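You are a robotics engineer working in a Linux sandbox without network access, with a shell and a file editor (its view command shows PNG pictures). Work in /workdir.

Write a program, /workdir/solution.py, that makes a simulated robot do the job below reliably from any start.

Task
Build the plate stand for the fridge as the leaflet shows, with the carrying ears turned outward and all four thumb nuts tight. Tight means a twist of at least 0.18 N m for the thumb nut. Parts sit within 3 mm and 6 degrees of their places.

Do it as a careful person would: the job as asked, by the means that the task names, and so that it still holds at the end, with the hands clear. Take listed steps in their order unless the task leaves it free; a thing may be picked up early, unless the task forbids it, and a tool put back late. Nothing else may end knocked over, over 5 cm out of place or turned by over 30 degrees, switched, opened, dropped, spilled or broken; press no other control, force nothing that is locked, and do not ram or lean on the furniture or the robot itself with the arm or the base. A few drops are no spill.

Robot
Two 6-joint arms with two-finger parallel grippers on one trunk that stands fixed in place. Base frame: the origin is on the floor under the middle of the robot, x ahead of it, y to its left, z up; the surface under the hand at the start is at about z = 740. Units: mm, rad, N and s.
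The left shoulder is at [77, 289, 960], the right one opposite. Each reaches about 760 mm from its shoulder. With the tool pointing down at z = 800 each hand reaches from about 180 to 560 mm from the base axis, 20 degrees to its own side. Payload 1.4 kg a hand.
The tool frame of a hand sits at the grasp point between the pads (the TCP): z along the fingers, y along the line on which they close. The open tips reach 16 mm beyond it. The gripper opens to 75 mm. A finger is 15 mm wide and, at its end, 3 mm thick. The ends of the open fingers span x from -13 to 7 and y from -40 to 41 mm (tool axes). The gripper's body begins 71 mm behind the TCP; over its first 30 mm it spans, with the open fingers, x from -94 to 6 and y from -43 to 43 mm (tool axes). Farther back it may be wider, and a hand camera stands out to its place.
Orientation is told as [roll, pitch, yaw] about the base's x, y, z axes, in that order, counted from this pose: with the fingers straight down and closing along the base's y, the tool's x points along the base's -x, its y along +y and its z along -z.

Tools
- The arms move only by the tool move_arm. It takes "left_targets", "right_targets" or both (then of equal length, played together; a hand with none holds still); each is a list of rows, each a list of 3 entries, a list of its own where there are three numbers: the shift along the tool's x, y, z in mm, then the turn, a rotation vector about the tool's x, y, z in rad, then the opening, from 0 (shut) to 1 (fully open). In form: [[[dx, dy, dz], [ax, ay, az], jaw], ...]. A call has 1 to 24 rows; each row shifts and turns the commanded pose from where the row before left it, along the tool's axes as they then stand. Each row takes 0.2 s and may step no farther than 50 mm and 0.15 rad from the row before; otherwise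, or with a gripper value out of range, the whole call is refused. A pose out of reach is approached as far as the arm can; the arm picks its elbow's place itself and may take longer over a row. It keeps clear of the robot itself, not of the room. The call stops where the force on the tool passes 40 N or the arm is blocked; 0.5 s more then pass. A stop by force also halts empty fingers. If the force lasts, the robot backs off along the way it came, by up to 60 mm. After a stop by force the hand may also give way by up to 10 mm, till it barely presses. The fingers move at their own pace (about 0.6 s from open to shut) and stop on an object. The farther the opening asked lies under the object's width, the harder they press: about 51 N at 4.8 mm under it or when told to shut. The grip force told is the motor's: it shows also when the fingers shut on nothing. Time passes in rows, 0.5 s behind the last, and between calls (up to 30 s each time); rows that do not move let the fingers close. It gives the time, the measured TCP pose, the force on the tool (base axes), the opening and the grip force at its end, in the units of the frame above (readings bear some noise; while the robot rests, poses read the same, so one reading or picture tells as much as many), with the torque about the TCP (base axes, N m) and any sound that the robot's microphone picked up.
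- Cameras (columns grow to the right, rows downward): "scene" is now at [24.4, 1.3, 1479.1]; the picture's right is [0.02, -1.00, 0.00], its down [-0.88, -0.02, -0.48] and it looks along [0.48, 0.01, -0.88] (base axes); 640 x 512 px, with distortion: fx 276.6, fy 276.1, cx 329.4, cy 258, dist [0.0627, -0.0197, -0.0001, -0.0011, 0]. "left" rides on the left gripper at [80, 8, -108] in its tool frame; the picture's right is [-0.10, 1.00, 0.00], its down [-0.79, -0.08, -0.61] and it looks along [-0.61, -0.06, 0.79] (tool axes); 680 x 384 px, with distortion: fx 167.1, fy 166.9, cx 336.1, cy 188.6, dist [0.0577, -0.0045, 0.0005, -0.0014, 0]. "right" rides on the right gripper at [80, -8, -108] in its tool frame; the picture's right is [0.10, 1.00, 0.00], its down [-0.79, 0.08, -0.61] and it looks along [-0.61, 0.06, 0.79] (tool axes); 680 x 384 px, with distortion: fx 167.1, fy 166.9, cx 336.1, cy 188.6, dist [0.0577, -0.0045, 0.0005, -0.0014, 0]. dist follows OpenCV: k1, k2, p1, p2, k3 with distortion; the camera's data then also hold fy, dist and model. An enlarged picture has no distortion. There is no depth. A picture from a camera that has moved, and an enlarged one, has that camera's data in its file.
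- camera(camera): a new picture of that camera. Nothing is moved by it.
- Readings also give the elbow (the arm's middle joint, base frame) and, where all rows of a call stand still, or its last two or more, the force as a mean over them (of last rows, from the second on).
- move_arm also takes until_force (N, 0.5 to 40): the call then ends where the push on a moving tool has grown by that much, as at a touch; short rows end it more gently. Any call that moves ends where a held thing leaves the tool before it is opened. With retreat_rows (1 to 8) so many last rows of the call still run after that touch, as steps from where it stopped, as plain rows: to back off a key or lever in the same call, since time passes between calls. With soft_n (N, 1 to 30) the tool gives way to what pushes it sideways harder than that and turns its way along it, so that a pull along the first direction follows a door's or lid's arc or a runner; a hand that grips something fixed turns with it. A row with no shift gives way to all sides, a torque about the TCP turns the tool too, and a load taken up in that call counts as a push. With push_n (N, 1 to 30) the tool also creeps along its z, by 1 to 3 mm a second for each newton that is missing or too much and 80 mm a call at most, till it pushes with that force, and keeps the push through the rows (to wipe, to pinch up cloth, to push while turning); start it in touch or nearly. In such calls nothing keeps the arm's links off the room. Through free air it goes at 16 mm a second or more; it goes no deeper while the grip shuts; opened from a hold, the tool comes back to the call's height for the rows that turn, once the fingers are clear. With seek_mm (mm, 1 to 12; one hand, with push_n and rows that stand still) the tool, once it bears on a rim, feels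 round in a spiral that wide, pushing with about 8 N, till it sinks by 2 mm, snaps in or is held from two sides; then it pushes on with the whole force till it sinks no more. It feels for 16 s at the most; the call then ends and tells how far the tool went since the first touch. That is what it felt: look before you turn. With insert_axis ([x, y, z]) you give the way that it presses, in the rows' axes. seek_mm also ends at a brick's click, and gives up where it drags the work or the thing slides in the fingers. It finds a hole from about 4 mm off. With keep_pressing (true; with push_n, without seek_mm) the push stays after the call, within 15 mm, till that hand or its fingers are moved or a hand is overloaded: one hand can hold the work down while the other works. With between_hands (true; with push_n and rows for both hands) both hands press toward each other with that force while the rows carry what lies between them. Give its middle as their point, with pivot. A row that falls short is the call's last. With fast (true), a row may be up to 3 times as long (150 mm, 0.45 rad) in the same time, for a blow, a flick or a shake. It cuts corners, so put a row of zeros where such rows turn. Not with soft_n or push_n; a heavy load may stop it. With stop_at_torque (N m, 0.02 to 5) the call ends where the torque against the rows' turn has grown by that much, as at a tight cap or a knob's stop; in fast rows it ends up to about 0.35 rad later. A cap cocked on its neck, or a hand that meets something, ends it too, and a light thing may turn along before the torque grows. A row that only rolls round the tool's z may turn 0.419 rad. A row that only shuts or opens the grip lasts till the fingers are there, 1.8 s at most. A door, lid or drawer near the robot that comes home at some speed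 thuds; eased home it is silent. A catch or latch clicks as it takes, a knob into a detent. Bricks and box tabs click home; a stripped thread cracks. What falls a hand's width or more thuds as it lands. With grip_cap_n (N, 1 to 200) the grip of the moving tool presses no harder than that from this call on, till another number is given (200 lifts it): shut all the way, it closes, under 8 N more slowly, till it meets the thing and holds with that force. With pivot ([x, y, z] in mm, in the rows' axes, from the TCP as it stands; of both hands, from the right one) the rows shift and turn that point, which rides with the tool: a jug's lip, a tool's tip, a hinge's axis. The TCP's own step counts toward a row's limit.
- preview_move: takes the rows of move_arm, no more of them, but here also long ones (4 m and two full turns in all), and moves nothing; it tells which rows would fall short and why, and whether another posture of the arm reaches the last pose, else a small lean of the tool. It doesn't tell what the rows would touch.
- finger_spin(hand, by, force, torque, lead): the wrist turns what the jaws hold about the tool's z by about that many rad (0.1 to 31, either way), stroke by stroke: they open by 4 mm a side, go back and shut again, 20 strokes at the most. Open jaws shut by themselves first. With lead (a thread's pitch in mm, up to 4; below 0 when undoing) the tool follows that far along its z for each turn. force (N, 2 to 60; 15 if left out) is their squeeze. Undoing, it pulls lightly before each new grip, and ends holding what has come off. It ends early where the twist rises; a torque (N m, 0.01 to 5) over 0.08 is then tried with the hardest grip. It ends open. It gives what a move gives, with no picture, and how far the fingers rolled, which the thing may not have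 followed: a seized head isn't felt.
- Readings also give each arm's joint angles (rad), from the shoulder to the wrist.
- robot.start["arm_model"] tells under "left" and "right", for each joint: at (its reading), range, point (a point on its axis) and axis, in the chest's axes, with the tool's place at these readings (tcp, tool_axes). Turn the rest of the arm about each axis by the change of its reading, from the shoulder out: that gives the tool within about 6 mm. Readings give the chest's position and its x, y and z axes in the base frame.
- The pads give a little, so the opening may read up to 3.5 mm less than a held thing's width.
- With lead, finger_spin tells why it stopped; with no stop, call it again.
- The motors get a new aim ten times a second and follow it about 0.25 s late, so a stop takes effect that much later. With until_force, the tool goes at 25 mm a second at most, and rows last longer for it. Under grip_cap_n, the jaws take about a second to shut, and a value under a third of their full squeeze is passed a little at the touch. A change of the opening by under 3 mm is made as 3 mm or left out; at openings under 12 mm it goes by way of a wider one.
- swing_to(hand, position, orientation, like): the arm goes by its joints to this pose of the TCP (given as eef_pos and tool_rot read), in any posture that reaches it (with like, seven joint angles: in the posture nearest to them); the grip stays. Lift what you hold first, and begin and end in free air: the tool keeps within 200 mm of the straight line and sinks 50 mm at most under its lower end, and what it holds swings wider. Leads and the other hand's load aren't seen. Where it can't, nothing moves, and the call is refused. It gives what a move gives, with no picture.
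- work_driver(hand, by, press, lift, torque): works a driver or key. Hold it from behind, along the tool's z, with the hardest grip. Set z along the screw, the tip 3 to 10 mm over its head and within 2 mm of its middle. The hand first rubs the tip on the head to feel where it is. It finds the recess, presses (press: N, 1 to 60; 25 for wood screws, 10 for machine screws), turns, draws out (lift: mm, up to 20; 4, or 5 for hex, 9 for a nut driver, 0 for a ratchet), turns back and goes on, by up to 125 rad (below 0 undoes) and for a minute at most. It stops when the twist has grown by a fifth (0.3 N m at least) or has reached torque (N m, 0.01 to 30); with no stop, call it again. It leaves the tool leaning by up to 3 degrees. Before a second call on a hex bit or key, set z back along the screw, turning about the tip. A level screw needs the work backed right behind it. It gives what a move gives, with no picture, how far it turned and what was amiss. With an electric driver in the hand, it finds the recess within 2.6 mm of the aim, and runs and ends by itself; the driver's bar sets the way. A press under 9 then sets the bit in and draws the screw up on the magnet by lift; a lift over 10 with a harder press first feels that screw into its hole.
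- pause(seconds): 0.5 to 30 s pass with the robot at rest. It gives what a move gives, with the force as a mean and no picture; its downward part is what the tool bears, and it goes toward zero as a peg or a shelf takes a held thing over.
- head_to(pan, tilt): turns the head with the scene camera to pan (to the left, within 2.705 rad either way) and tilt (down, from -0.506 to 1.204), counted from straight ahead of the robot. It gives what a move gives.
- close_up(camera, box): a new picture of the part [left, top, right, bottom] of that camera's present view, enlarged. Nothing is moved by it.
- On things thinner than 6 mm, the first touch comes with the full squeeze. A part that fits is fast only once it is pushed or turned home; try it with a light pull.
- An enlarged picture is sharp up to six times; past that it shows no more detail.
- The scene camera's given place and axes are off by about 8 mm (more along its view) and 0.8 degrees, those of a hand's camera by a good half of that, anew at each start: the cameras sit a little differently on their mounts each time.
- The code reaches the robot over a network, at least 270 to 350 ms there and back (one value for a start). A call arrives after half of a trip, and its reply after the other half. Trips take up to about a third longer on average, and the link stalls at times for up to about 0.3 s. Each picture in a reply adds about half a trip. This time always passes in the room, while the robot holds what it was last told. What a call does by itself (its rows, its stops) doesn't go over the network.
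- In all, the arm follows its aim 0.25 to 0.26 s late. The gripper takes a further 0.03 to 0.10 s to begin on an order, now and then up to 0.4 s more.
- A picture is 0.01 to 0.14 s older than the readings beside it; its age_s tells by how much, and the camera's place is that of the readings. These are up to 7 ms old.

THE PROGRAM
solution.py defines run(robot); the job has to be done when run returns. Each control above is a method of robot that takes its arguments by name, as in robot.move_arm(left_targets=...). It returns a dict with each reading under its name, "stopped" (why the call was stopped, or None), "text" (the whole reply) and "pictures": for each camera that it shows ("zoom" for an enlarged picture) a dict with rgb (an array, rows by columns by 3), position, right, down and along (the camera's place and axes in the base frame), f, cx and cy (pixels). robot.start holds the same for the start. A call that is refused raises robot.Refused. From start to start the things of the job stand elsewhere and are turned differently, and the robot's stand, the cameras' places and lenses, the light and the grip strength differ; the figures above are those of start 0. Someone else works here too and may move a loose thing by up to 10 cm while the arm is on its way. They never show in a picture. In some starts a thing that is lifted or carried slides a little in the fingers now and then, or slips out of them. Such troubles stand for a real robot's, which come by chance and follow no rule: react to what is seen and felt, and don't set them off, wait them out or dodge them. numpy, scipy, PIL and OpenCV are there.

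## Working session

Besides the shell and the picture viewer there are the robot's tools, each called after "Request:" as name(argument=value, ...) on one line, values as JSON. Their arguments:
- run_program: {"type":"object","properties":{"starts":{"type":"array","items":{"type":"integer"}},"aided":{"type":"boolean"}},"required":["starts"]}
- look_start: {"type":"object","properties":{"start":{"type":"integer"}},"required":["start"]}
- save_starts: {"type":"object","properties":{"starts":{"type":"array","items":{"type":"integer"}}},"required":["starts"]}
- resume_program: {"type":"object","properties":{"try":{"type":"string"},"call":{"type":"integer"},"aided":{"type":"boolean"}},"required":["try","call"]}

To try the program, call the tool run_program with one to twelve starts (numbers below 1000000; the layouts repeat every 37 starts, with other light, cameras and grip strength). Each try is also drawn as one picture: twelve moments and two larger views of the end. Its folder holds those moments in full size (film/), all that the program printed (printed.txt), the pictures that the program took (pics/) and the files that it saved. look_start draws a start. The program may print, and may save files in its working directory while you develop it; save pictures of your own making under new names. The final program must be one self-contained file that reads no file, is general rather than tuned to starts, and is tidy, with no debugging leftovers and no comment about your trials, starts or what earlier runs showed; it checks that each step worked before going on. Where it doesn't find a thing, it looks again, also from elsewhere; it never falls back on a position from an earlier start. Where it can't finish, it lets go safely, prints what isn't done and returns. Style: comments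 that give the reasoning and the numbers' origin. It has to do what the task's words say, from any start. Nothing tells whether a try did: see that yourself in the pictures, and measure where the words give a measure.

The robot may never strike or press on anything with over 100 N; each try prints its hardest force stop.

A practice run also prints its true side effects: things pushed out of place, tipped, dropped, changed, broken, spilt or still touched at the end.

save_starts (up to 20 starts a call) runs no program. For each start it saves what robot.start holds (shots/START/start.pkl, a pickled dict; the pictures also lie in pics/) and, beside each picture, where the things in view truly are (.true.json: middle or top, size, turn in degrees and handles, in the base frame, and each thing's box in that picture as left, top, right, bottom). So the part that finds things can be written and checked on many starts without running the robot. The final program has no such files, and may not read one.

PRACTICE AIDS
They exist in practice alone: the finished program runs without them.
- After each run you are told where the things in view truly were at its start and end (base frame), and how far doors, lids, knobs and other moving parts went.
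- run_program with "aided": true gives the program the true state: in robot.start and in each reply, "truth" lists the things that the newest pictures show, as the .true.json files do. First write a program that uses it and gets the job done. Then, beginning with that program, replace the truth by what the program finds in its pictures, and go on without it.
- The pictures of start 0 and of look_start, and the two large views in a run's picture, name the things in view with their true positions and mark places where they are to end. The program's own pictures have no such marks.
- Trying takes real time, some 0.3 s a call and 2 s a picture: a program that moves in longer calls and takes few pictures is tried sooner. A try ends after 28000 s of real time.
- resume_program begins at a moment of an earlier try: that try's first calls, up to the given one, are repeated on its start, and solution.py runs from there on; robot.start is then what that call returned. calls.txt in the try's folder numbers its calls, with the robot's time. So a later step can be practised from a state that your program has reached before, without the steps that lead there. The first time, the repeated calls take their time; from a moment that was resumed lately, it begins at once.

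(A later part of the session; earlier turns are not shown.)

```bash
cd /workdir; cat p/30_vision.py p/50_calibration.py
```

```text
# ------------------------------------------------------------------------------------ vision

def log_colours(rgb):
    """Per pixel: log red/green, log green/blue, log brightness. Light only shifts these."""
    L = np.log(cv2.GaussianBlur(rgb.astype(np.float32), (0, 0), 1.0) + 4)
    return np.dstack([L[..., 0] - L[..., 1], L[..., 1] - L[..., 2], L.mean(2)])


def table_colour(rgb):
    """The colour of the table, the largest orange thing in view; it serves as white balance."""
    F = log_colours(rgb)
    return np.median(F[(F[..., 0] > 0.12) & (F[..., 1] > 0.18)], axis=0)


def ramp(value, zero, one):
    return np.clip((value - zero) / (one - zero), 0, 1).astype(np.float32)


def frame_of(picture):
    u, _, v = np.linalg.svd(np.column_stack([picture[k] for k in ("right", "down", "along")]))
    T = shift(*picture["position"])
    T[:3, :3] = u @ v
    return T


def mosaic(tiles):
    """One picture from enlarged ones of the same camera, all of the same scale, left to right."""
    corners = np.round([(tiles[0]["cx"] - t["cx"], tiles[0]["cy"] - t["cy"]) for t in tiles])
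    whole = dict(tiles[0], rgb=np.zeros((len(tiles[0]["rgb"]), int(corners[-1, 0]) + tiles[-1]["rgb"].shape[1], 3), np.uint8))
    for tile, (x, _) in zip(tiles, corners):
        k = whole["f"] / tile["f"]
        M = np.array([[k, 0, whole["cx"] - k * tile["cx"]], [0, k, whole["cy"] - k * tile["cy"]]])
        moved = cv2.warpAffine(tile["rgb"], M, whole["rgb"].shape[1::-1], flags=cv2.INTER_CUBIC, borderMode=cv2.BORDER_REPLICATE)
        whole["rgb"][:, int(x) + 8 * (x > 0):] = moved[:, int(x) + 8 * (x > 0):]
    return whole


class Fit:
    """A fitted pose X, the share of its outline that lies on edges, and what the picture says
    about it: `info` is the inverse covariance of a small twist of `frame`."""

    def __init__(self, X, good=0.0, count=0, info=None, frame=None):
        self.X, self.good, self.count, self.info, self.frame = X, good, count, info, frame
        self.colour = 0.0


class View:
    """An undistorted picture with the camera's pose, and all that is measured in it."""

    # Brightness and two colour differences: pine on the table differs in colour only.
    MIX = np.array([[0.33, 0.34, 0.33], [1.6, -1.6, 0], [0.6, 0.6, -1.2]], np.float32)

    def __init__(self, picture, camera, white, screens=()):
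        self.rgb, self.camera, self.screens = picture["rgb"], camera, list(screens)
        self.f, self.c = picture["f"], np.array([picture["cx"], picture["cy"]])
        self.size = np.array(self.rgb.shape[1::-1])
        # The root evens out edge strength between light and dark things.
        soft = cv2.GaussianBlur(self.rgb.astype(np.float32), (0, 0), 0.8)
        self.image = 20 * np.sqrt(soft + 8) @ self.MIX.T
        self.slopes = [cv2.Sobel(self.image, -1, d, 1 - d, scale=1 / 8) for d in (1, 0)]
        self.noise = max(1.0, np.median(norm(np.dstack(self.slopes)[::4, ::4], axis=2)))
        self.free = np.ones(self.rgb.shape[:2], np.float32)
        for body, X in self.screens:
            self.free[self.silhouette(body, X, 2)] = 0
        self.colours = self.classify(white)
        self.strength = None

    def classify(self, white):
        """How much each pixel looks like each material (0 to 1). The limits lie half way
        between the materials' measured colours, counted from that of the table."""
        red, yellow, light = np.moveaxis(log_colours(self.rgb) - white, 2, 0)
        wood = ramp(red, -0.14, -0.08) * ramp(yellow, -0.18, -0.10) * ramp(red, 0.2, 0.12)
        if wood.mean() > 0.05:
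            light = light - np.clip(np.median(light[wood > 0.5]), -0.3, 0.3)
        green = ramp(red, -0.40, -0.52)
        grey = ramp(yellow, -0.12, -0.20) * (1 - green)
        maps = dict(wood=wood, green=green, grey=grey, pine=wood * ramp(yellow, 0.03, 0.10),
                    steel=grey * ramp(cv2.GaussianBlur(red + yellow, (0, 0), 1.5), -0.625, -0.585),
                    white=grey * ramp(light, -0.12, 0.15), black=ramp(light, -0.7, -1.0) * (1 - green))
        return {name: m * self.free for name, m in maps.items()}

    def move(self, change):
        """Takes the camera, and the hand that it rides on, to be elsewhere."""
        self.camera, self.screens = change @ self.camera, [(body, change @ X) for body, X in self.screens]

    def pixels(self, points):
        local = put(inv(self.camera), points)
        return self.c + self.f * local[..., :2] / np.maximum(local[..., 2:], 1.0)

    def ground(self, pixels, height):
        """Where the rays through the pixels meet the level plane at that height."""
        rays = np.insert((np.asarray(pixels) - self.c) / self.f, 2, 1, axis=-1) @ self.camera[:3, :3].T
        return self.camera[:3, 3] + rays * (height - self.camera[2, 3]) / np.minimum(rays[..., 2:], -1e-3)

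    def scale(self, point):
        """Pixels per mm at a point."""
        return self.f / max(put(inv(self.camera), point)[2], 20.0)

    def inside(self, pixels, rim=4):
        return ((pixels >= rim) & (pixels < self.size - 1 - rim)).all(-1)

    def read(self, image, pixels):
        u = np.clip(np.round(pixels), 0, self.size - 1).astype(int)
        return image[u[..., 1], u[..., 0]]

    def silhouette(self, body, X, grow=0):
        mask = np.zeros(self.rgb.shape[:2], np.uint8)
        for solid in body:
            u = np.clip(self.pixels(put(X, solid.corners)), -5000, 5000)
            if body is RING.body:
                for rim in np.split(u, 2):
                    cv2.polylines(mask, [np.int32(rim)], True, 1, 1 + int(16 * self.scale(X[:3, 3])))
            else:
                cv2.fillConvexPoly(mask, cv2.convexHull(np.int32(np.round(u))), 1)
        return cv2.dilate(mask, np.ones((2 * grow + 1,) * 2)) > 0

    def hidden(self, points, things, grow):
        out = np.zeros(len(points), bool)
        for body, X in things:
            back = inv(X)
            eye, local = put(back, self.camera[:3, 3]), put(back, points)
            for solid in body:
                out |= solid.hides(eye, local, grow)
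        return out

    def overlapping(self, things, point, radius):
        """The things that come within `radius` mm of the line of sight to a point."""
        eye = self.camera[:3, 3]
        return [(body, X) for body, X in things
                if any((norm(np.cross(put(X, s.corners.mean(0)) - eye, unit(point - eye)))
                        < radius + norm(np.ptp(s.corners, axis=0)) / 2) for s in body)]

    def outline(self, things, others=(), gap=5):
        """Visible edge points of things [(body, pose)], `gap` pixels apart: where they are, their
        pixels, and the edge's normals in the picture."""
        points, tangents = [], []
        for body, X in things:
            eye = put(inv(X), self.camera[:3, 3])
            step = gap / self.scale(put(X, body[0].corners.mean(0)))
            P, T = map(np.vstack, zip(*[e for solid in body for e in solid.edges(eye, step)]))
            points.append(put(X, P))
            tangents.append(T @ X[:3, :3].T)
        P, T = np.vstack(points), np.vstack(tangents)
        keep = self.inside(self.pixels(P))
        P, T = P[keep], T[keep]
        keep = ~self.hidden(P, things, -0.15) & ~self.hidden(P, [*self.screens, *others], 0.8)
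        P, T = P[keep], T[keep]
        u = self.pixels(P)
        t = self.pixels(P + 0.01 * T) - u
        return P, u, t[:, ::-1] * [1, -1] / (norm(t, axis=1, keepdims=True) + 1e-12)

    def seek(self, u, n, width):
        """The offset along each normal to the likeliest edge, and a weight for it."""
        steps = np.arange(-width - 2, width + 3)
        profile = 0
        for aside in (-2, 0, 2):
            grid = np.float32(u[:, None] + steps[:, None] * n[:, None] + aside * (n[:, ::-1] * [1, -1])[:, None])
            profile = profile + cv2.remap(self.image, grid, None, cv2.INTER_LINEAR, borderMode=cv2.BORDER_REPLICATE)
        slope = norm(profile[:, 2:] - profile[:, :-2], axis=2) / 6
        mid, steps = slope[:, 1:-1], steps[2:-2]
        peak = (mid >= slope[:, :-2]) & (mid > slope[:, 2:])
        j = (np.sqrt(mid) * peak * np.exp(-0.5 * (steps / (0.8 * width)) ** 2)).argmax(1)
        i = np.arange(len(u))
        a, b, c = slope[i, j], slope[i, j + 1], slope[i, j + 2]
        offset = steps[j] + peak[i, j] * 0.5 * (a - c) / np.minimum(a - 2 * b + c, -1e-6)
        return offset, peak[i, j] * ramp(b / self.noise, 0.7, 3)

    def fit(self, parts, X, sigma, prior=None, axes=np.eye(4), others=(), widths=(6, 4, 3, 2, 2)):
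        """Moves X till the outline of the rigid group `parts` [(body, pose in X)] lies on edges.

        `sigma` is how far it is expected from `prior`: three shifts and three turns along `axes`.
        """
        prior = X if prior is None else prior
        frame = axes.copy()
        frame[:3, 3] = put(prior @ parts[0][1], parts[0][0][0].corners.mean(0))
        stiff = np.diag(1 / np.square(sigma))
        for width in widths:
            P, u, n = self.outline([(body, X @ Y) for body, Y in parts], others)
            if len(P) < 12:
                return Fit(X)
            offset, weight = self.seek(u, n, width)
            Q = put(inv(self.camera), P)
            pull = self.f / Q[:, 2:] * np.column_stack([n, -(n * Q[:, :2] / Q[:, 2:]).sum(1)])
            pull = pull @ self.camera[:3, :3].T @ frame[:3, :3]
            J = np.hstack([pull, np.cross(put(inv(frame), P), pull)])
            gone, x = untwist(inv(frame) @ X @ inv(prior) @ frame), np.zeros(6)
            for noise in np.array([0.6, 0.45, 0.3]) * width:
                w = weight / (1 + ((offset - J @ x) / noise) ** 2) ** 2 / max(noise, 1) ** 2
                info = J.T @ (J * w[:, None])
                x = np.linalg.solve(info + stiff, J.T @ (w * offset) - stiff @ gone)
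            X = frame @ twist(x) @ inv(frame) @ X
        near = max(0.8, 0.3 * self.scale(frame[:3, 3]))  # bevels move an edge by some 0.3 mm
        good = np.mean((abs(offset - J @ x) < near) * ramp(weight, 0.15, 0.55))
        return Fit(X, good, len(P), info, frame)

    def paint(self, things, others=()):
        """Pixels that the things' spots fall on, by colour."""
        solids = [([solid], X) for body, X in things for solid in body]
        out = {}
        for i, ((solid,), X) in enumerate(solids):
            if solid.colour:
                P = put(X, solid.spots[::1 + len(solid.spots) // 40])
                rest = [s for j, s in enumerate(solids) if j != i and s[0][0].colour != solid.colour]
                u = self.pixels(P[~self.hidden(P, [*rest, *self.screens, *others], 1.5)])
                out.setdefault(solid.colour, []).extend(u[self.inside(u)])
        return {colour: np.array(u) for colour, u in out.items() if u}

    def coloured(self, things, others=()):
        """The share of the things' area that has the right colour, by the worst of their colours."""
        shares = [self.read(self.colours[c], u).mean() for c, u in self.paint(things, others).items() if len(u) > 2]
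        return min(shares, default=0.0)

    def slide(self, things, reach, seed=None):
        """The shift in pixels, up to `reach`, at which outline and colours match best, and how well.

        With a seed, only shifts count at which the things cover that pixel.
        """
        if self.strength is None:
            gx, gy = (cv2.GaussianBlur(g, (0, 0), 0.8) for g in self.slopes)
            M = np.array([norm(gx * np.cos(a) + gy * np.sin(a), axis=2) for a in around(16)[:8]])
            M = np.sqrt(np.minimum(M / 10, 1)) * self.free
            self.strength = [cv2.GaussianBlur(np.float32(m), (0, 0), 1.0) for m in (M - 0.7 * M.mean(0)).clip(0) * 2]

        def mean_crop(images, pixels):
            total = np.zeros((2 * reach + 1,) * 2, np.float32)
            for image, (x, y) in zip(images, (np.round(pixels).astype(int) - reach).tolist()):
                crop = image[max(y, 0):y + 2 * reach + 1, max(x, 0):x + 2 * reach + 1]
                total[max(-y, 0):max(-y, 0) + crop.shape[0], max(-x, 0):max(-x, 0) + crop.shape[1]] += crop
            return total / len(pixels)

        _, u, n = self.outline(things, gap=7)
        if len(u) < 12:
            return 0.0, np.zeros(2)
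        bins = np.round(np.arctan2(n[:, 1], n[:, 0]) * 8 / np.pi).astype(int) % 8
        score = mean_crop([self.strength[k] for k in bins], u)
        if seed is not None:
            score += cv2.fillConvexPoly(np.zeros_like(score), cv2.convexHull(np.int32(np.round(seed - u)) + reach), 1) - 1
        paint = self.paint(things)
        for colour, u in paint.items():
            score += 0.5 / len(paint) * mean_crop(itertools.repeat(self.colours[colour]), u)
        y, x = np.unravel_index(score.argmax(), score.shape)
        return score[y, x], np.array([x, y]) - reach

    def match(self, kind, guesses, reach, sigma, others=(), extra=(), seed=None):
        """The best fit of a resting part, from guesses that may be `reach` mm off sideways."""
        parts = [(kind.body, np.eye(4)), *extra]
        others = self.overlapping(others, kind.centre(guesses[0]), kind.size + reach)
        tried = []
        for X in guesses:
            centre = kind.centre(X)
            score, step = self.slide([(body, X @ Y) for body, Y in parts], int(min(reach * self.scale(centre), 150)), seed)
            tried.append((score, shift(*(self.ground(self.pixels(centre) + step, centre[2]) - centre)) @ X))
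        # The larger the thing, the farther its ends lie off when its middle is right.
        widths = [w for w in (12, 10, 8, 6) if w < 0.13 * kind.size * self.scale(centre)] + [4, 3, 2, 2]
        fits = [self.fit(parts, X, sigma, others=others, widths=widths) for _, X in sorted(tried, key=lambda t: -t[0])[:4]]
        for fit in fits:
            fit.colour = self.coloured([(body, fit.X @ Y) for body, Y in parts], others)
        return max(fits, key=lambda fit: fit.good + 0.5 * fit.colour)


# ------------------------------------------------------------------------------- calibration

class Calibration:
    """A Kalman filter for what the readings get wrong, and for where the stand is.

    The world is the frame in which the table is level at TABLE. Each picture of the stand ties
    one camera to it; the fingertips tie a hand's camera to its tool.
    """

    ARM = {"left": 0, "right": 18}  # each has 6 numbers for its foot, its joints and its camera's mount
    SCENE, STAND = slice(36, 42), slice(42, 45)
    # Spreads: as given for the cameras; the wrist's last joints are off by the most, 2 to 6 degrees.
    SPREAD = 2 * ([4] * 3 + [0.003] * 3 + [0.012, 0.012, 0.012, 0.03, 0.05, 0.05] + [4] * 3 + [0.008] * 3) \
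        + [8] * 3 + [0.014] * 3 + [0] * 3
    PLAY = 0.002  # of a joint, unseen by its motor (rad)

    def __init__(self, mounts, head):
        self.mounts, self.head = mounts, head
        self.x, self.P = np.zeros(45), np.diag(np.square(self.SPREAD))

    def part(self, side, k, x=None):
        start = self.ARM[side] + 6 * k
        return (self.x if x is None else x)[start:start + 6]

    def foot(self, side, x=None):
        shoulder = shift(60, 300 * SIDES[side], 960)
        return shoulder @ twist(self.part(side, 0, x)) @ inv(shoulder)

    def tool(self, side, q, x=None):
        return self.foot(side, x) @ forward(SIDES[side], q + self.part(side, 1, x))

    def camera(self, name, q=None, x=None):
        if name == "scene":
            return self.head @ twist((self.x if x is None else x)[self.SCENE])
        return self.tool(name, q, x) @ self.mounts[name] @ twist(self.part(name, 2, x))

    def stand(self, x=None):
        x, y, yaw = (self.x if x is None else x)[self.STAND]
        return shift(x, y, TABLE) @ turn(2, yaw)

    def move_stand(self, X, mm=200.0):
        """The stand is now thought to be at X, give or take so many mm."""
        self.x[self.STAND] = X[0, 3], X[1, 3], yaw_of(X)
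        self.P[self.STAND, self.STAND] += np.diag(np.square([mm, mm, mm / 130]))

    def update(self, residual, noise, side=None):
        """Moves the estimate so that residual(x) gets small, unless that is unlikely (over 6 sigma)."""
        x = self.x
        for _ in range(2):
            r = residual(x)
            J = np.column_stack([(residual(x + 1e-5 * e) - r) / 1e-5 for e in np.eye(len(x))])
            joints = self.part(side, 1, J.T).T * self.PLAY if side else np.zeros((len(r), 1))
            S = J @ self.P @ J.T + noise + joints @ joints.T
            gain, miss = self.P @ J.T @ np.linalg.inv(S), r + J @ (self.x - x)
            x = self.x - gain @ miss
        if miss @ np.linalg.solve(S, miss) > 36:
            return False
        self.x, self.P = x, self.P - gain @ S @ gain.T
        return True

    def saw_stand(self, name, q, camera, fit):
        """Takes in a fit of the stand that was made with the camera thought to be at `camera`."""
        def residual(x):
            return untwist(inv(fit.frame) @ camera @ inv(self.camera(name, q, x)) @ self.stand(x) @ inv(fit.X) @ fit.frame)

        # Neighbouring edge points share their errors, so a fit is worth about a fifth of what it claims.
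        noise = np.linalg.inv(0.2 * fit.info + np.diag([1e-4] * 3 + [1] * 3)) + np.diag(np.square([0.3] * 3 + [0.001] * 3))
        if name == "scene":
            return self.update(residual, noise)
        start = self.ARM[name] + 6
        self.P[start:start + 6, start:start + 6] += np.eye(6) * 0.0005 ** 2  # the errors drift with the posture
        return self.update(residual, noise, name)

    def saw_fingertips(self, side, pictures, opening):
        """Finds the two open fingertips in pictures of the same box. They are dark in all of them."""
        view = View(pictures[0], self.mounts[side] @ twist(self.part(side, 2)), np.zeros(3))
        light = cv2.GaussianBlur(np.max([p["rgb"].mean(2) / p["rgb"].mean() for p in pictures], axis=0), (0, 0), 0.7)
        grid = np.dstack(np.meshgrid(*map(np.arange, view.size)))
        for y in (1, -1):
            tip = np.array([5.2, y * (opening / 2 + 1), 14.7])  # the rounded corner that the camera sees
            apex, root = view.pixels([tip, (-6, y * (opening / 2 + 4), -20)])
            window = norm(grid - apex, axis=2) < 12 * view.scale(tip)
            dark = window & (light < np.mean(np.percentile(light[window], [8, 70])))
            _, labels, stats, _ = cv2.connectedComponentsWithStats(np.uint8(dark))
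            finger = grid[labels == 1 + stats[1:, 4].argmax()]
            ahead = finger @ unit(apex - root)
            seen = (finger[ahead > ahead.max() - 1.5].mean(0) + unit(apex - root) - view.c) / view.f

            def residual(x):
                local = put(inv(self.mounts[side] @ twist(self.part(side, 2, x))), tip)
                return local[:2] / local[2] - seen

            self.update(residual, np.eye(2) * 0.003 ** 2)


def find_stand_again(view, seated, X, others=()):
    """The stand near pose X, or failing that anywhere in a view."""
    group = [(STAND.body, np.eye(4)), *seated]
    fit = view.fit(group, X, (8, 8, 8, 0.03, 0.03, 0.03), others=others, widths=(10, 6, 4, 3, 2, 2))
    if fit.good < SEEN:
        guesses = [X @ turn(2, yaw) for yaw in (0, 0.05, -0.05, 0.1, -0.1)]
        rough = view.match(STAND, guesses, 60, (30, 30, 20, 0.06, 0.06, 0.1), others, seated)
        rough = view.fit(group, rough.X, (30, 30, 20, 0.06, 0.06, 0.1), others=others, widths=(16, 12, 10, 8, 6, 4, 3, 2, 2))
        fit = max(fit, rough, key=lambda f: f.good)
    return fit
```

```bash
cd /workdir; cat p/40_survey.py; cat src/e_servo.py; cat /tmp/s.py; ls runs
```

```text
# ------------------------------------------------------------------------------------ survey

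MAT = 8.0  # thickness of the kit's mats, and again the height of the rails on them
CARD, LEAN = 330.0, 0.15  # the leaflet's height at most, and how much it leans back at least
LEVEL = (20, 20, 10, 0.03, 0.03, 0.1)  # how far off the stand may seem to a camera that is a little off


def lying(kind, height, rocking):
    """How far a resting part may be from its guess: `height` mm up or down, its ends `rocking` mm more."""
    return 15, 15, height, rocking / kind.size, rocking / kind.size, 0.1


class Part:
    def __init__(self, kind, X, good=1.0):
        self.kind, self.X, self.good = kind, X, good
        self.close = False  # whether X comes from a hand's camera
        self.failed = []  # where the tool was in grips that came to nothing

    @property
    def centre(self):
        return self.kind.centre(self.X)

    @property
    def thing(self):
        return self.kind.body, self.X

    def is_near(self, other):
        return self.kind is other.kind and norm(self.centre - other.centre) < 17


def morph(layer, operation, rows, columns):
    return cv2.morphologyEx(layer, operation, np.ones((rows, columns)))


def blobs(layer, rows, columns, least):
    """The groups of more than `least` cells, largest first, where gaps of so many cells don't part a group."""
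    _, labels, stats, _ = cv2.connectedComponentsWithStats(morph(layer, cv2.MORPH_CLOSE, rows, columns))
    return [cv2.findNonZero(layer * (labels == k)) for k in 1 + np.argsort(-stats[1:, 4]) if stats[k, 4] > least]


class Chart:
    """The table from above in 5 mm cells: its extent, the mats on it, and where the leaflet stands."""

    def __init__(self, view, things):
        self.x, self.y = np.arange(150, 900, 5.0), np.arange(-800, 850, 5.0)
        grid = np.dstack(np.meshgrid(self.x, self.y, indexing="ij"))
        bare = np.uint8(~np.any([view.silhouette(body, X) for body, X in things], axis=0))

        def layer(image, height):
            u = view.pixels(np.insert(grid, 2, height, axis=2))
            return np.uint8(view.read(image, u) * view.inside(u) > 0.5)

        wood = morph(layer(view.colours["wood"], TABLE), cv2.MORPH_OPEN, 3, 3)
        self.sides = self.y[wood.sum(0) > 25][[0, -1]]
        self.table = np.uint8(np.outer((self.x >= self.x[wood.sum(1) > 40][0]) & (self.x < 800),
                                       (self.y >= self.sides[0]) & (self.y <= self.sides[1])))
        inner = morph(self.table, cv2.MORPH_ERODE, 1, 9)
        # The leaflet is the one large white thing; the near edge of its outline is where it stands.
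        white = layer(view.colours["white"] * bare, TABLE) & inner & (self.x > 500)[:, None]
        self.leaflet = None
        for cells in blobs(morph(white, cv2.MORPH_OPEN, 2, 7), 5, 15, 400)[:1]:
            card = cv2.fillConvexPoly(np.zeros_like(white), cv2.convexHull(cells), 1)
            near = np.where(card.any(0), self.x[card.argmax(0)], np.inf)
            foot = np.flatnonzero(near < np.median(near[np.isfinite(near)]) + 45)
            line = cv2.fitLine(np.float32(np.column_stack([self.y[foot], near[foot]])), cv2.DIST_FAIR, 3, 0.01, 0.01)[:, 0]
            self.leaflet = np.array([(line[3] + (y - line[2]) * line[1] / line[0], y) for y in self.y[foot[[0, -1]]]])
            self.table &= 1 - morph(card, cv2.MORPH_DILATE, 3, 7)
        # The mats are the large blue-grey rectangles; parts on them cut them into strips.
        grey = layer(view.colours["grey"] * bare, TABLE + MAT) & self.table & inner
        self.mats = np.zeros_like(grey)
        for cells in blobs(morph(grey, cv2.MORPH_OPEN, 2, 7), 19, 7, 500):
            cv2.fillConvexPoly(self.mats, np.int32(np.round(cv2.boxPoints(cv2.minAreaRect(cells)))), 1)
        # Edges on the mats that are none of the things are rails and pegs.
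        edges = np.float32(morph(bare, cv2.MORPH_ERODE, 9, 9) & (norm(np.dstack(view.slopes), axis=2) > 3 * view.noise))
        self.clutter = layer(2.5 * cv2.GaussianBlur(edges, (0, 0), 2), TABLE + 2 * MAT) & morph(self.mats, cv2.MORPH_ERODE, 5, 5)

    def read(self, layer, points):
        i, j = (np.round((points[..., k] - axis[0]) / 5).astype(int) for k, axis in enumerate((self.x, self.y)))
        return (layer[i.clip(0, len(self.x) - 1), j.clip(0, len(self.y) - 1)] > 0) & (i >= 0)

    def height(self, points):
        return TABLE + MAT * self.read(self.mats, points)


def floor_under(chart, kind, X, stand):
    """The height on which a part's lowest point probably lies."""
    x, y, _ = put(inv(stand), kind.centre(X))
    if abs(x) < 135 and abs(y) < 75:
        return TABLE + (BOSS_TOP if np.hypot(x, y) < 50 else BOARD_TOP)
    core = balls(kind.body, X)
    on_mat = chart.read(chart.mats, core[core[:, 2] - core[:, 3] < kind.bottom(X) + 5]).mean()
    # Bars and ears are laid out on rails, though an ear may have slipped off them.
    return TABLE + ramp(on_mat, 0.1, 0.6) * MAT * {BAR: 2, EAR: 1.6}.get(kind, 1)


def seed_map(view, colour, scale):
    """High where a part of that colour may be."""
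    if colour != "steel":
        return view.colours[colour].copy()
    # A steel nut differs little from the mat, but it has edges that run every way.
    gx, gy = ((g / view.noise).clip(-5, 5) for g in view.slopes)
    xx, xy, yy = (cv2.GaussianBlur((a * b).sum(2), (0, 0), 8 * scale) for a, b in ((gx, gx), (gx, gy), (gy, gy)))
    weaker = (xx + yy) / 2 - np.hypot((xx - yy) / 2, xy)
    steel = morph(view.colours["steel"], cv2.MORPH_OPEN, int(9 * scale), int(9 * scale))
    return ramp(np.sqrt(weaker.clip(0)), 1.0, 2.2) * cv2.GaussianBlur(steel, (0, 0), 5 * scale)


def merit(view, kind, fit):
    """How surely a fit is a real part (0 to 1)."""
    # An outline that is mostly hidden fits anywhere.
    share = fit.count / max(1, len(view.outline([(kind.body, fit.X)])[0]))
    good = fit.good * ramp(fit.colour, 0.4, 0.8) * ramp(share, 0.1, 0.6)
    if kind is NUT and good:
        # Gloss on the table and light from pine on the mat look like steel too, but they go on beyond the outline.
        pixel = view.scale(fit.X[:3, 3])
        round_it = view.silhouette(kind.body, fit.X, int(7 * pixel)) & ~view.silhouette(kind.body, fit.X, int(3 * pixel))
        good = min(1.0, 1.15 * good) * ramp(view.colours["steel"][round_it].mean(), 0.55, 0.2)
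    return float(good)


# The order of the search, the usual ways to lie first: the colour that gives a part away, over
# what radius it is averaged (mm), its least peak, and the kinds with the rests that may show so.
SEEDS = (("green", 4, 0.5, ((RING, slice(None)), (BAR, slice(30)), (EAR, slice(36)), (EAR, slice(36, None)))),
         ("black", 5, 0.6, ((LONG, slice(1)), (LONG, slice(1, None)))),
         ("white", 4, 0.5, ((SHORT, slice(1)), (SHORT, slice(1, None)))),
         ("pine", 7, 0.3, ((BAR, slice(30, 60)), (BAR, slice(60, None)))),
         ("steel", 2, 0.3, ((NUT, slice(2)), (NUT, slice(2, None)))))
SURE, SEEN, LIKELY = 0.72, 0.62, 0.5  # shares of an outline that lie on edges


def search(view, chart, stand, known, wanted):
    """The loose parts in a view, other than the things already known; `wanted` counts them by kind."""
    open_ = chart.read(chart.table, view.ground(np.dstack(np.meshgrid(*map(np.arange, view.size))), TABLE))
    scale = view.scale(view.ground(view.size / 2, TABLE))
    margin, known, found = 1 + int(2 * scale), list(known), []
    for body, X in known:
        open_ &= ~view.silhouette(body, X, margin)

    def lacking(kind):
        return sum(p.kind is kind and p.good > SURE for p in found) < wanted.get(kind, 0)

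    for colour, radius, least, kinds in SEEDS:
        rest = seed_map(view, colour, scale) * open_
        for _ in range(16):
            _, height, _, seed = cv2.minMaxLoc(cv2.GaussianBlur(rest, (0, 0), radius * scale))
            if height < least or not any(lacking(kind) for kind, _ in kinds):
                break
            best = None
            for kind, which in kinds:
                if lacking(kind) and (best is None or best.good < SURE):
                    guesses = [kind.resting(R, np.zeros(2), TABLE + 6) for R in kind.rests[which]]
                    guesses = [shift(*view.ground(seed, kind.centre(X)[2])[:2]) @ X for X in guesses]
                    fit = view.match(kind, guesses, 55 if colour == "green" and kind is BAR else kind.size,
                                     lying(kind, kind.size / 16, 2.5), known, seed=seed)
                    good = merit(view, kind, fit)
                    if view.silhouette(kind.body, fit.X, margin)[seed[::-1]] and good > (best.good if best else LIKELY):
                        best = Part(kind, fit.X, good)
            if best:
                covered = view.silhouette(*best.thing, margin)
                open_ &= ~covered
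                rest[covered] = 0
                # One view can't tell near from high: slide it along the ray onto what it lies on.
                lift = floor_under(chart, best.kind, best.X, stand) - best.kind.bottom(best.X)
                best.X = shift(*(view.ground(view.pixels(best.centre), best.centre[2] + lift) - best.centre)) @ best.X
                best.X = view.fit([(best.kind.body, np.eye(4))], best.X, lying(best.kind, 2, 4),
                                  others=view.overlapping(known, best.centre, best.kind.size), widths=(3, 2, 2)).X
                found.append(best)
                known.append(best.thing)
            cv2.circle(rest, seed, int(max(16, 4 * radius) * scale), 0, -1)
    found.sort(key=lambda p: -p.good)
    return [p for kind, count in wanted.items() for p in [p for p in found if p.kind is kind][:count]]


def find_again(view, part, others, thorough):
    """A part close to where it was seen, and how surely. If thorough, it may also lie in another way."""
    kind, options = part.kind, [[part.X]]
    if thorough:
        options.append([kind.resting(R, part.centre, kind.bottom(part.X)) for R in kind.rests])
    best = part.X, 0.0
    for guesses in options:
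        fit = view.match(kind, guesses, 16, lying(kind, 5, 4), others)
        best = max(best, (fit.X, merit(view, kind, fit)), key=lambda b: b[1])
        if best[1] > 0.8:
            break
    return best


def find_stand(view, seated):
    """The stand, with the parts that are in it, anywhere in a view."""
    scale = view.scale(view.ground(view.size / 2, TABLE))
    peaks = cv2.GaussianBlur(view.colours["pine"], (0, 0), 50 * scale)
    best = None
    for _ in range(3):
        seed = cv2.minMaxLoc(peaks)[3]
        guesses = [shift(*view.ground(seed, TABLE + BOARD_TOP)[:2], TABLE) @ R for R in STAND.rests]
        if seated:
            guesses += [X @ turn(2, np.pi) for X in guesses]
        fit = view.match(STAND, guesses, 110, LEVEL, extra=seated)
        fit = view.fit([(STAND.body, np.eye(4)), *seated], fit.X, LEVEL, widths=(12, 10, 8, 6, 4, 3, 2, 2))
        if best is None or fit.good > best.good:
            best = fit
        if best.good > SURE:
            break
        cv2.circle(peaks, seed, int(120 * scale), 0, -1)
    return best



import pickle
def run(robot):
    job=Job(robot); rig=job.rig; job.begin(); rng=np.random.default_rng(0); out=[]
    for arm,P in ((job.arms[1],shift(340,-130,990)@turn(2,1.0)@turn(1,-0.1)@DOWN),(job.arms[0],shift(380,-60,1010)@turn(2,-0.7)@turn(1,-0.7)@DOWN)):
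        rig.follow({arm:arm.sweep([arm.solve(P)])},0.5)
        D=arm.FRICTION
        for rep in range(4):
          for name in 'ABCD':
            T=P@twist(np.r_[rng.normal(0,1.5,3),rng.normal(0,.004,3)]); goal=arm.solve(T); bias=np.zeros(6)
            for it in range(4):
                q0=arm.read; a0=arm.aim
                if name=='A': rig.follow({arm:goal[None]},1.0)
                elif name=='B':
                    rig.send({arm:np.array([arm.aim]+[goal+bias+k*D for k in (2.2,-1.8,1.5,-1.2,1,-.8,.6,-.4,0)])}); bias+=goal-arm.read
                elif name=='C':
                    rig.send({arm:np.array([arm.aim]+[goal+bias+k*D for k in (-1.8,-1.8,0,.6,.9,1,1)])}); bias+=goal-arm.read
                else:
                    if it==0: rig.follow({arm:goal[None]},0)
                    else:
                        e=goal-arm.read; mv=abs(e)>arm.FINE; same=(e>0)==arm.rising
                        c=np.where(mv,np.where(same,arm.aim+e,goal+np.sign(e)*D*.85),arm.aim); arm.rising=np.where(mv,e>0,arm.rising)
                        rig.send({arm:np.array([arm.aim,c,c,c])})
                out.append((arm.side,rep,name,it,q0,a0,goal,arm.aim.copy(),arm.read,untwist(inv(T)@arm.pose)))
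            arm.rising=arm.aim>arm.read
        rig.follow({arm:arm.sweep([arm.solve(park_pose(arm))])},0.5)
    pickle.dump(out,open('servo.pkl','wb'))
import pickle,glob,numpy as np,sys
np.set_printoptions(precision=1,suppress=True,linewidth=200)
for f in sorted(glob.glob(f'runs/{sys.argv[1]}_*/servo.pkl')):
    o=pickle.load(open(f,'rb')); print(f)
    for n in sorted({r[2] for r in o}):
        print(n,[ '%.2f/%.2f'%(np.mean(v),np.max(v)) for v in [[np.linalg.norm(r[9][:3]) for r in o if r[2]==n and r[3]==i] for i in range(4)]], 1e3*np.std([r[8]-r[6] for r in o if r[2]==n and r[3]>0],axis=0))
for r in o[16:32]: print(r[2],r[3],'want',1e3*(r[6]-r[4]),'dcmd',1e3*(r[7]-r[5]),'got',1e3*(r[8]-r[4]),'lag',1e3*(r[7]-r[8]))
002_start1
003_start0
004_start0
004_start1
004_start2
004_start3
004_start4
004_start5
004_start6
004_start7
004_start8
004_start9
005_start0
005_start37
005_start9
006_start0
006_start111
006_start37
006_start74
007_start148
007_start185
007_start222
007_start259
008_start10
008_start11
008_start12
008_start13
008_start14
008_start15
008_start16
008_start17
008_start18
008_start19
008_start296
009_start0
009_start10
009_start3
009_start5
010_start3
010_start40
```

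```bash
cd /workdir; export OMP_NUM_THREADS=1; python /tmp/s.py 010; cat t_fr.py; ls src
```

```text
runs/010_start3/servo.pkl
A ['1.55/2.03', '1.76/3.91', '1.46/2.61', '1.59/2.97'] [1.9 2.9 4.8 4.3 2.5 1.4]
B ['1.83/3.16', '1.82/4.71', '1.47/2.77', '1.86/4.23'] [1.6 2.7 6.6 4.  2.3 3. ]
C ['4.46/6.85', '2.25/4.34', '2.14/4.06', '1.97/2.82'] [1.6 3.3 5.8 4.5 2.3 3. ]
D ['1.58/2.36', '1.68/2.61', '1.84/2.89', '2.11/3.32'] [2.3 2.5 4.5 5.5 2.7 3.5]
runs/010_start40/servo.pkl
A ['0.95/1.68', '1.11/1.84', '1.56/3.81', '1.67/3.42'] [1.6 1.5 5.1 4.5 3.2 1.8]
B ['2.59/4.40', '1.17/2.34', '1.28/1.55', '1.07/1.81'] [1.6 2.1 3.6 2.7 2.  2.5]
C ['4.59/5.45', '1.27/3.03', '1.20/1.66', '1.29/2.33'] [1.1 2.2 4.2 3.7 2.1 2. ]
D ['2.17/3.95', '1.84/3.96', '2.11/3.84', '2.06/4.28'] [2.  3.1 4.7 4.8 2.3 4.1]
A 0 want [ -9.2   4.1 -12.   14.7 -12.5 -13.5] dcmd [-14.6   4.4 -12.6  26.8 -23.4 -21.9] got [ -6.6   2.3  -8.3  11.4 -12.3 -13.7] lag [ -6.9  14.1 -18.   10.6  -4.   -4.1]
A 1 want [-2.6  1.8 -3.7  3.3 -0.2  0.2] dcmd [-2.6  1.8 -3.7  3.3  0.   0. ] got [-4.3  2.6 -7.8  5.5 -0.8  1.7] lag [ -5.3  13.3 -14.    8.4  -3.2  -5.8]
A 2 want [ 1.7 -0.8  4.  -2.2  0.6 -1.5] dcmd [  8.8 -25.4  29.8 -18.3   0.    0.2] got [ 4.  -2.5 11.6 -9.5  0.9  0. ] lag [-0.5 -9.6  4.2 -0.4 -4.2 -5.6]
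A 3 want [-2.3  1.7 -7.6  7.3 -0.4 -1.5] dcmd [ -7.1  24.6 -25.8  16.2   0.   -1.5] got [-4.3  2.8 -7.2 10.7 -1.8 -2.6] lag [ -3.3  12.2 -14.4   5.   -2.3  -4.5]
B 0 want [  7.2  10.4 -12.6  -2.8   8.4   6.8] dcmd [10.5 -1.8  1.8 -7.8 10.7 11.4] got [ 9.9 10.3 -2.3 -5.6 11.8  8.8] lag [ -2.7   0.1 -10.3   2.9  -3.5  -1.9]
B 1 want [ -2.7   0.1 -10.3   2.9  -3.5  -1.9] dcmd [ -2.7   0.1 -10.3   2.9  -3.5  -1.9] got [ -3.2  -0.9 -12.    0.2  -5.9  -2.7] lag [-2.1  1.  -8.6  5.5 -1.  -1.2]
B 2 want [0.6 0.9 1.7 2.7 2.5 0.8] dcmd [0.6 0.9 1.7 2.7 2.5 0.8] got [-1.3  0.5 -1.   0.5  0.1  0.7] lag [-0.3  1.5 -6.   7.7  1.4 -1.1]
B 3 want [1.9 0.5 2.7 2.2 2.4 0.1] dcmd [1.9 0.5 2.7 2.2 2.4 0.1] got [ 4.3  0.9  5.2  5.5  0.7 -1.2] lag [-2.6  1.1 -8.5  4.4  3.1  0.2]
C 0 want [ -2.6  -9.   13.9 -18.2   2.8   6. ] dcmd [  5.6   2.   34.4 -10.6   9.7  15.9] got [  0.1 -10.8  29.2 -17.9   1.3  11. ] lag [ 2.9 13.8 -3.3 11.7 11.5  5. ]
C 1 want [ -2.6   1.8 -15.3  -0.3   1.5  -5. ] dcmd [ -2.6   1.8 -15.3  -0.3   1.5  -5. ] got [ -3.    6.8 -19.9   2.2  -0.   -6.5] lag [ 3.2  8.9  1.3  9.2 12.9  6.5]
C 2 want [ 0.3 -4.9  4.6 -2.5  1.5  1.5] dcmd [ 0.3 -4.9  4.6 -2.5  1.5  1.5] got [ 1.5 -7.7  4.7 -6.7  4.7  1.9] lag [ 2.1 11.6  1.1 13.4  9.7  6.2]
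C 3 want [-1.2  2.7 -0.2  4.2 -3.2 -0.4] dcmd [-1.2  2.7 -0.2  4.2 -3.2 -0.4] got [-1.   4.4  0.6  7.3 -0.8  2.5] lag [ 1.9  9.9  0.3 10.4  7.3  3.4]
D 0 want [-1.3 -2.4 -1.  10.7 -4.7 -2.7] dcmd [ -6.5 -21.9 -15.6   5.3 -16.1 -10.6] got [-1.3 -0.8 -1.7  3.8 -0.5 -0.3] lag [ -3.4 -11.2 -13.7  11.9  -8.2  -7. ]
D 1 want [-0.1 -1.6  0.7  6.9 -4.2 -2.4] dcmd [ 0.  -1.6 24.6  6.9 -4.2 -2.4] got [-0.9 -5.5 11.6  7.3 -3.3 -4.4] lag [-2.4 -7.2 -0.7 11.4 -9.1 -5. ]
D 2 want [  0.8   4.  -10.9  -0.5  -0.9   2. ] dcmd [  8.   21.4 -20.4   0.    0.   15.5] got [ 3.5  2.3 -1.4 -0.6 -0.7  2.4] lag [  2.1  11.9 -19.8  12.1  -8.4   8. ]
D 3 want [-2.6  1.7 -9.6  0.2 -0.2 -0.5] dcmd [-9.3  1.7 -9.6  0.   0.   0. ] got [ -5.4   3.  -13.3   3.5  -1.9  -0.1] lag [ -1.9  10.5 -16.1   8.6  -6.5   8.2]
for f in('k0','m0','v0'): exec(open(f'src/{f}.py').read())
import re
np.set_printoptions(precision=2,suppress=True,linewidth=170)
img=np.full((6*150,1500,3),255,np.uint8)
col=0
for st in (0,9):
  lines=open(f'runs/005_start{st}/printed.txt').read().split('\n')
  for side in SG:
    i=[k for k,l in enumerate(lines) if l.startswith(side+' aim')][0]
    num=lambda l:[float(x) for x in re.findall(r'-?\d+\.?\d*',l)]
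    a=num(lines[i]); p=np.array(a[:3]);p0=np.array(a[3:]); R=Rz(-.3*SG[side])@Ry(-.3)@DOWN
    C=[];M=[];c=p.copy()
    for l in lines[i+1:i+73]:
        a=num(l); c[int(a[0])]+=a[1]; C.append(ik(side,c,R)); M.append(ik(side,p0+a[2:5],rotv(np.radians(a[5:8]))@R))
    C=np.array(C);M=np.array(M); E=(C-M)*1000
    print(st,side,'err range mrad',E.max(0)-E.min(0),'cmd range',np.ptp(C,axis=0)*1000)
    for j in range(6):
        for A,cl in((C,(0,0,255)),(M,(255,0,0))):
            y=(A[:,j]-A[:,j].mean())*1000*2.5
            cv2.polylines(img,[np.column_stack([col*375+np.arange(72)*5,j*150+75-y]).astype(np.int32)],False,cl,1,cv2.LINE_AA)
    col+=1
cv2.imwrite('tmp/a.png',img)
# long moves: aim vs got
for st in(0,9,37):
  L=pickle.load(open(f'runs/005_start{st}/log.pkl','rb'))
  for side in SG:
    qp=None;A=[];Y=[]
    for l in L:
      if l[0]!=side: continue
      qc=ik(side,l[3],l[4]);qm=ik(side,np.array(l[1][side+'_eef_pos']),rpy(l[1][side+'_tool_rot']))
      if qp is not None:
        sg=np.sign(qc-qp)
        if len(A): Y.append((qc-qm)*1000); 
        A.append(sg)
      qp=qc
    A=np.array(A);Y=np.array(Y); dS=A[1:]-A[:-1]
    print(st,side,'delta',np.array([dS[:,j]@Y[:,j]/(dS[:,j]@dS[:,j]) for j in range(6)]),'res',np.array([np.std(Y[:,j]-dS[:,j]*(dS[:,j]@Y[:,j]/(dS[:,j]@dS[:,j]))) for j in range(6)]))
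e_cal.py
e_geo.py
e_servo.py
e_side.py
e_survey.py
k0.py
m0.py
v0.py
```

```bash
cd /workdir; cat runs/009_start3/log.txt | cut -c1-260
```

```text
[8 t12] survey [428.58 -22.06] 155 err [-8.42  0.94  0.  ] tilt 0 dyaw 0.1 [('ri', 294, -348, 754, 0, 0.89), ('sh', 484, -396, 777, 1, 1.0), ('sh', 599, -294, 769, 1, 0.85), ('sh', 551, -185, 769, 1, 0.85), ('sh', 607, -386, 769, 1, 0.84), ('ba', 346, 267, 761
[9 t26]  travel left [346.4  140.43 938.89] off [-1.1  -0.83 -3.09]
[10 t26]  stand left [0.76 0.76 0.76] local [ 0.09  0.01 -0.15  0.   -0.02 -0.01] err [ 0.59 -3.98 -0.15] tilt 0 dyaw -0.5
[11 t30]  travel left [439.16 154.13 947.04] off [0.05 0.32 1.71]
[12 t30]  stand left [0.77 0.77 0.77] local [ 0.88 -0.51 -0.2   0.09 -0.13  0.03] err [ 1.95 -0.88 -0.21] tilt 0 dyaw 0.2
[13 t34]  travel left [317.02  62.08 986.64] off [ 0.44 -0.22 -0.21]
[14 t34]  stand left [0.71 0.75 0.74] local [-1.02 -0.09  0.7  -0.02  0.06  0.02] err [ 3.11 -1.59  0.7 ] tilt 0 dyaw 0.1
[15 t38]  travel left [ 353.09  -16.05 1023.86] off [-0.12 -0.2   1.1 ]
[16 t38]  stand left [0.78 0.78 0.77] local [-0.12  0.38  0.61  0.04  0.03 -0.03] err [ 2.36 -2.08  0.61] tilt 0 dyaw 0.0
[16 t38] cal left [-2.55  0.68 -0.63  0.12 -0.02 -0.03  0.01 -0.   -0.   -1.44  0.48  1.56 -1.49  4.   -2.39 -0.05  0.6  -0.15]
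[17 t43]  travel left [ 330.  400. 1170.] off [-1.36 -0.34  0.29]
[18 t48]  travel right [ 433.71 -107.49 1021.57] off [-0.21  0.69  0.13]
[19 t48]  stand right [0.77 0.77 0.77] local [ 0.01 -0.14  0.12 -0.    0.03  0.02] err [1.73 0.68 0.12] tilt 0 dyaw 0.2
[20 t53]  travel right [ 328.25 -108.13  987.95] off [-0.64  0.17 -0.97]
[21 t53]  stand right [0.79 0.79 0.79] local [-0.33  0.1   0.35 -0.03 -0.   -0.13] err [0.35 1.   0.35] tilt 0 dyaw 0.0
[22 t58]  travel right [265.53  29.12 939.84] off [0.5  0.73 0.54]
[23 t58]  stand right [0.74 0.74 0.74] local [-0.35 -0.73  1.15 -0.2   0.03 -0.14] err [1.17 2.16 1.15] tilt 0 dyaw 0.2
[24 t63]  travel right [264.37  -5.43 948.41] off [ 0.72 -0.14  0.07]
[25 t63]  stand right [0.8  0.8  0.77] local [-0.79 -0.81  1.   -0.24  0.01 -0.24] err [-0.1   1.68  1.  ] tilt 0 dyaw -0.2
[25 t63] cal right [ 3.71 -4.43 -2.04 -0.17 -0.04 -0.06 -0.02  0.    0.01  1.51 -3.11  2.92 -1.15  4.36  4.23  0.29  0.29 -0.44]
[26 t67]  travel right [ 330. -400. 1170.] off [ 0.07 -1.33  0.45]
[29 t67] survey [436.11 -21.05] 155 err [-0.89  1.95  0.  ] tilt 0 dyaw 0.1 [('ri', 301, -347, 754, 0, 0.9), ('sh', 492, -395, 777, 1, 1.0), ('sh', 606, -294, 769, 1, 0.86), ('sh', 615, -385, 769, 1, 0.84), ('sh', 559, -184, 769, 1, 0.83), ('ba', 408, 268, 761
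[29 t67] STATE saved; cpu 21
[29 t67]  CARRY_STAND
[30 t82]   travel left [323.32  81.01 956.54] off [ 0.14 -0.53  0.91]
[31 t82]   stand left [0.78 0.78 0.77] local [-0.5  -0.07 -0.08 -0.1  -0.04 -0.01] err [-0.45  1.65 -0.08] tilt 0 dyaw 0.1
[32 t85]   straight [343.93  71.24 895.55] off [-0.13 -2.04  1.25] 0.1 deg F [0.4 0.  0.4]
[36 t90]   settle 1.0 [ 1.06  1.32  0.85 -0.25  0.04  0.21] moves 4 F [ 1.5 -1.   1.1]
[38 t95]   travel right [ 502.14 -121.1   956.54] off [-2.5  -1.8  -1.14]
[39 t95]   stand right [0.85 0.85 0.84] local [ 0.27  0.02 -0.67  0.04  0.    0.11] err [-1.2   2.02 -0.67] tilt 0 dyaw 0.2
[40 t98]   straight [ 522.95 -113.22  894.81] off [ 0.6   3.43 -0.82] 0.2 deg F [ 0.2 -1.2 -0.5]
[44 t103]   settle 1.0 [ 0.44  0.1  -0.39 -0.03  0.2   0.06] moves 4 F [ 0.   0.2 -0.1]
[49 t116]   straight [342.    88.71 956.54] off [ 0.08  1.45 -2.14] 0.5 deg F [ 0.3  0.  -0.2]
[50 t120]   travel left [ 330.  400. 1170.] off [-1.66 -0.11  2.03]
[51 t123]   straight [ 256.36 -167.26  956.54] off [1.26 0.13 0.27] 0.5 deg F [-0.1 -1.4 -1.4]
[52 t126]   travel right [ 330. -400. 1170.] off [-1.84  1.01  0.04]
[55 t126]  survey [304.92 -59.22] 94 err [-1.08  2.78  0.  ] tilt 0 dyaw -0.5 [('ri', 301, -347, 754, 0, 0.89), ('sh', 492, -395, 777, 1, 0.98), ('sh', 559, -184, 769, 1, 0.86), ('sh', 615, -385, 769, 1, 0.86), ('sh', 606, -294, 769, 1, 0.81), ('ba', 354, 268,
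[55 t126]  PICK right ring [ 301.98 -347.88  754.86]
[56 t142]   travel right [ 302.02 -291.44  835.55] off [ 2.7  -0.52  0.91]
[57 t142]   part ring [ 299.9  -347.62  753.01] moved [-2.08  0.26 -1.85] tilt 0 0.71 err [-5.1   2.38 -1.99] tilt 0 dyaw -0.0
[58 t146]   straight [ 300.19 -291.4   797.98] off [ 1.2   0.03 -0.55] 0.4 deg F [-0.2 -1.2  2.5]
[58 t146]   settle 1.5 [-1.2   0.04  0.54 -0.15 -0.27  0.26] moves 0 F [-0.2 -1.2  2.5]
[59 t148]   straight [ 300.01 -291.55  768.74] off [-0.3   0.54 -1.1 ] 0.2 deg F [-0.4  0.3  1.4]
[59 t148]   settle 1.5 [ 0.3   0.54  1.1   0.15  0.11 -0.15] moves 0 F [-0.4  0.3  1.4]
[61 t151]   straight [ 300.01 -291.55  793.74] off [-0.17 -0.12 -1.58] 0.2 deg F [ 1.  -0.4 -2.2]
[62 t151]   hold right 7.3 [0.76] vs grip [ 3.15 -0.97  1.03 -0.2   0.12  0.07] err [-6.    2.19 -1.4 ] tilt 0 dyaw -3.0
[62 t151]  picked pitch 0
[62 t151]  SEAT
[64 t159]   travel right [261.34 -92.97 975.97] off [-2.18  0.13 -4.81]
[65 t159]   hold right 7.3 [0.62 0.13 0.19 0.29 0.27 0.25 0.15 0.58 0.19] vs grip [ 3.21 -0.77  1.45  0.14  0.02  0.07] err [-2.39  3.88 -0.55] tilt 1 dyaw -2.6
[66 t159]   stand right [0.74 0.74 0.74] local [-0.17  1.23 -0.15  0.03 -0.01  0.1 ] err [-2.51  2.37 -0.15] tilt 0 dyaw -0.4
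[66 t159]     holes off [0.44 0.81] z [208.6] tilt 1.2 err [-2.15  3.77 -0.55] tilt 1 dyaw -2.7
[67 t166]   straight [259.85 -93.65 787.62] off [-1.42  1.14 -0.3 ] 0.5 deg F [0.6 0.  1.1]
[71 t170]   settle 0.3 [-0.22 -0.77 -0.34  0.08  0.09 -0.27] moves 4 F [ 0.4  0.  -1.8]
[72 t170]   stand right [0.83 0.82 0.83] local [ 0.94  0.99  0.28  0.11 -0.07  0.04] err [-2.74  3.66  0.28] tilt 0 dyaw -0.5
[72 t170]     holes off [-0.83 -1.13] z [25.77] tilt 0.3 err [-3.7   4.01 -0.95] tilt 0 dyaw -3.1
[76 t176]   settle 0.3 [-0.62 -0.22  0.36 -0.05 -0.02 -0.04] moves 4 F [ 0.9  0.9 -1.4]
[77 t176]   stand right [0.85 0.86 0.87] local [ 1.12  0.71  0.48  0.09 -0.06  0.11] err [-2.69  4.02  0.48] tilt 0 dyaw -0.4
[77 t176]     holes off [0.07 0.06] z [25.38] tilt 0.1 err [-2.85  4.16 -1.14] tilt 0 dyaw -2.5
[78 t179]   straight [259.56 -91.9  778.06] off [0.15 0.87 0.8 ] 0.2 deg F [0.2 0.6 0.1]
[79 t180]   straight [259.56 -91.9  778.06] off [0.48 0.84 0.94] 0.1 deg F [ 0.   1.4 -0.3]
[79 t180]   LET_GO
[81 t184]    straight [259.67 -91.67 843.06] off [ 0.55  0.88 -1.19] 0.5 deg F [ 1.5 -0.3 -1. ]
[82 t184]   stand right [0.74 0.79 0.78] local [-0.14  0.45 -0.18  0.12  0.02  0.  ] err [-2.05  3.13 -0.18] tilt 0 dyaw -0.5
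[82 t184] STATE saved; cpu 38
[82 t184]  PICK right short sleeve [ 492.04 -395.15  777.26]
[84 t202]   travel right [ 468.5  -415.76  858.33] off [0.98 2.11 0.57]
[85 t202]    TROUBLE in see_part the short sleeve isn't where it was [0.88 0.27 0.35 0.13 0.16 0.11]
[85 t202] Traceback (most recent call last):
  File "solution.py", line 2075, in run
    Job(spy).build()
    ~~~~~~~~~~~~~~^^
  File "solution.py", line 1955, in build
    self.assemble()
    ~~~~~~~~~~~~~^^
  File "solution.py", line 1967, in assemble
    self.advance(kind, self.open_places(kind, places))
    ~~~~~~~~~~~~^^^^^^^^^^^^^^^^^^^^^^^^^^^^^^^^^^^^^^
  File "solution.py", line 2018, in g
    try: r = f(s, *a, **k)
             ~^^^^^^^^^^^^
  File "solution.py", line 1882, in advance
    self.pick(arm, part, onward.cost[arm])
    ~~~~~~~~~^^^^^^^^^^^^^^^^^^^^^^^^^^^^^
  File "solution.py", line 2018, in g
    try: r = f(s, *a, **k)
             ~^^^^^^^^^^^^
  File "solution.py", line 1815, in pick
    self.see_part(arm, part)
    ~~~~~~~~~~~~~^^^^^^^^^^^
  File "solution.py", line 2018, in g
    try: r = f(s, *a, **k)
             ~^^^^^^^^^^^^
  File "solution.py", line 1663, in see_part
    raise Trouble(f"the {part.kind.name} isn't where it was")
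<run_path>.Trouble: the short sleeve isn't where it was

[85 t202] END cpu 45 27 pics
```

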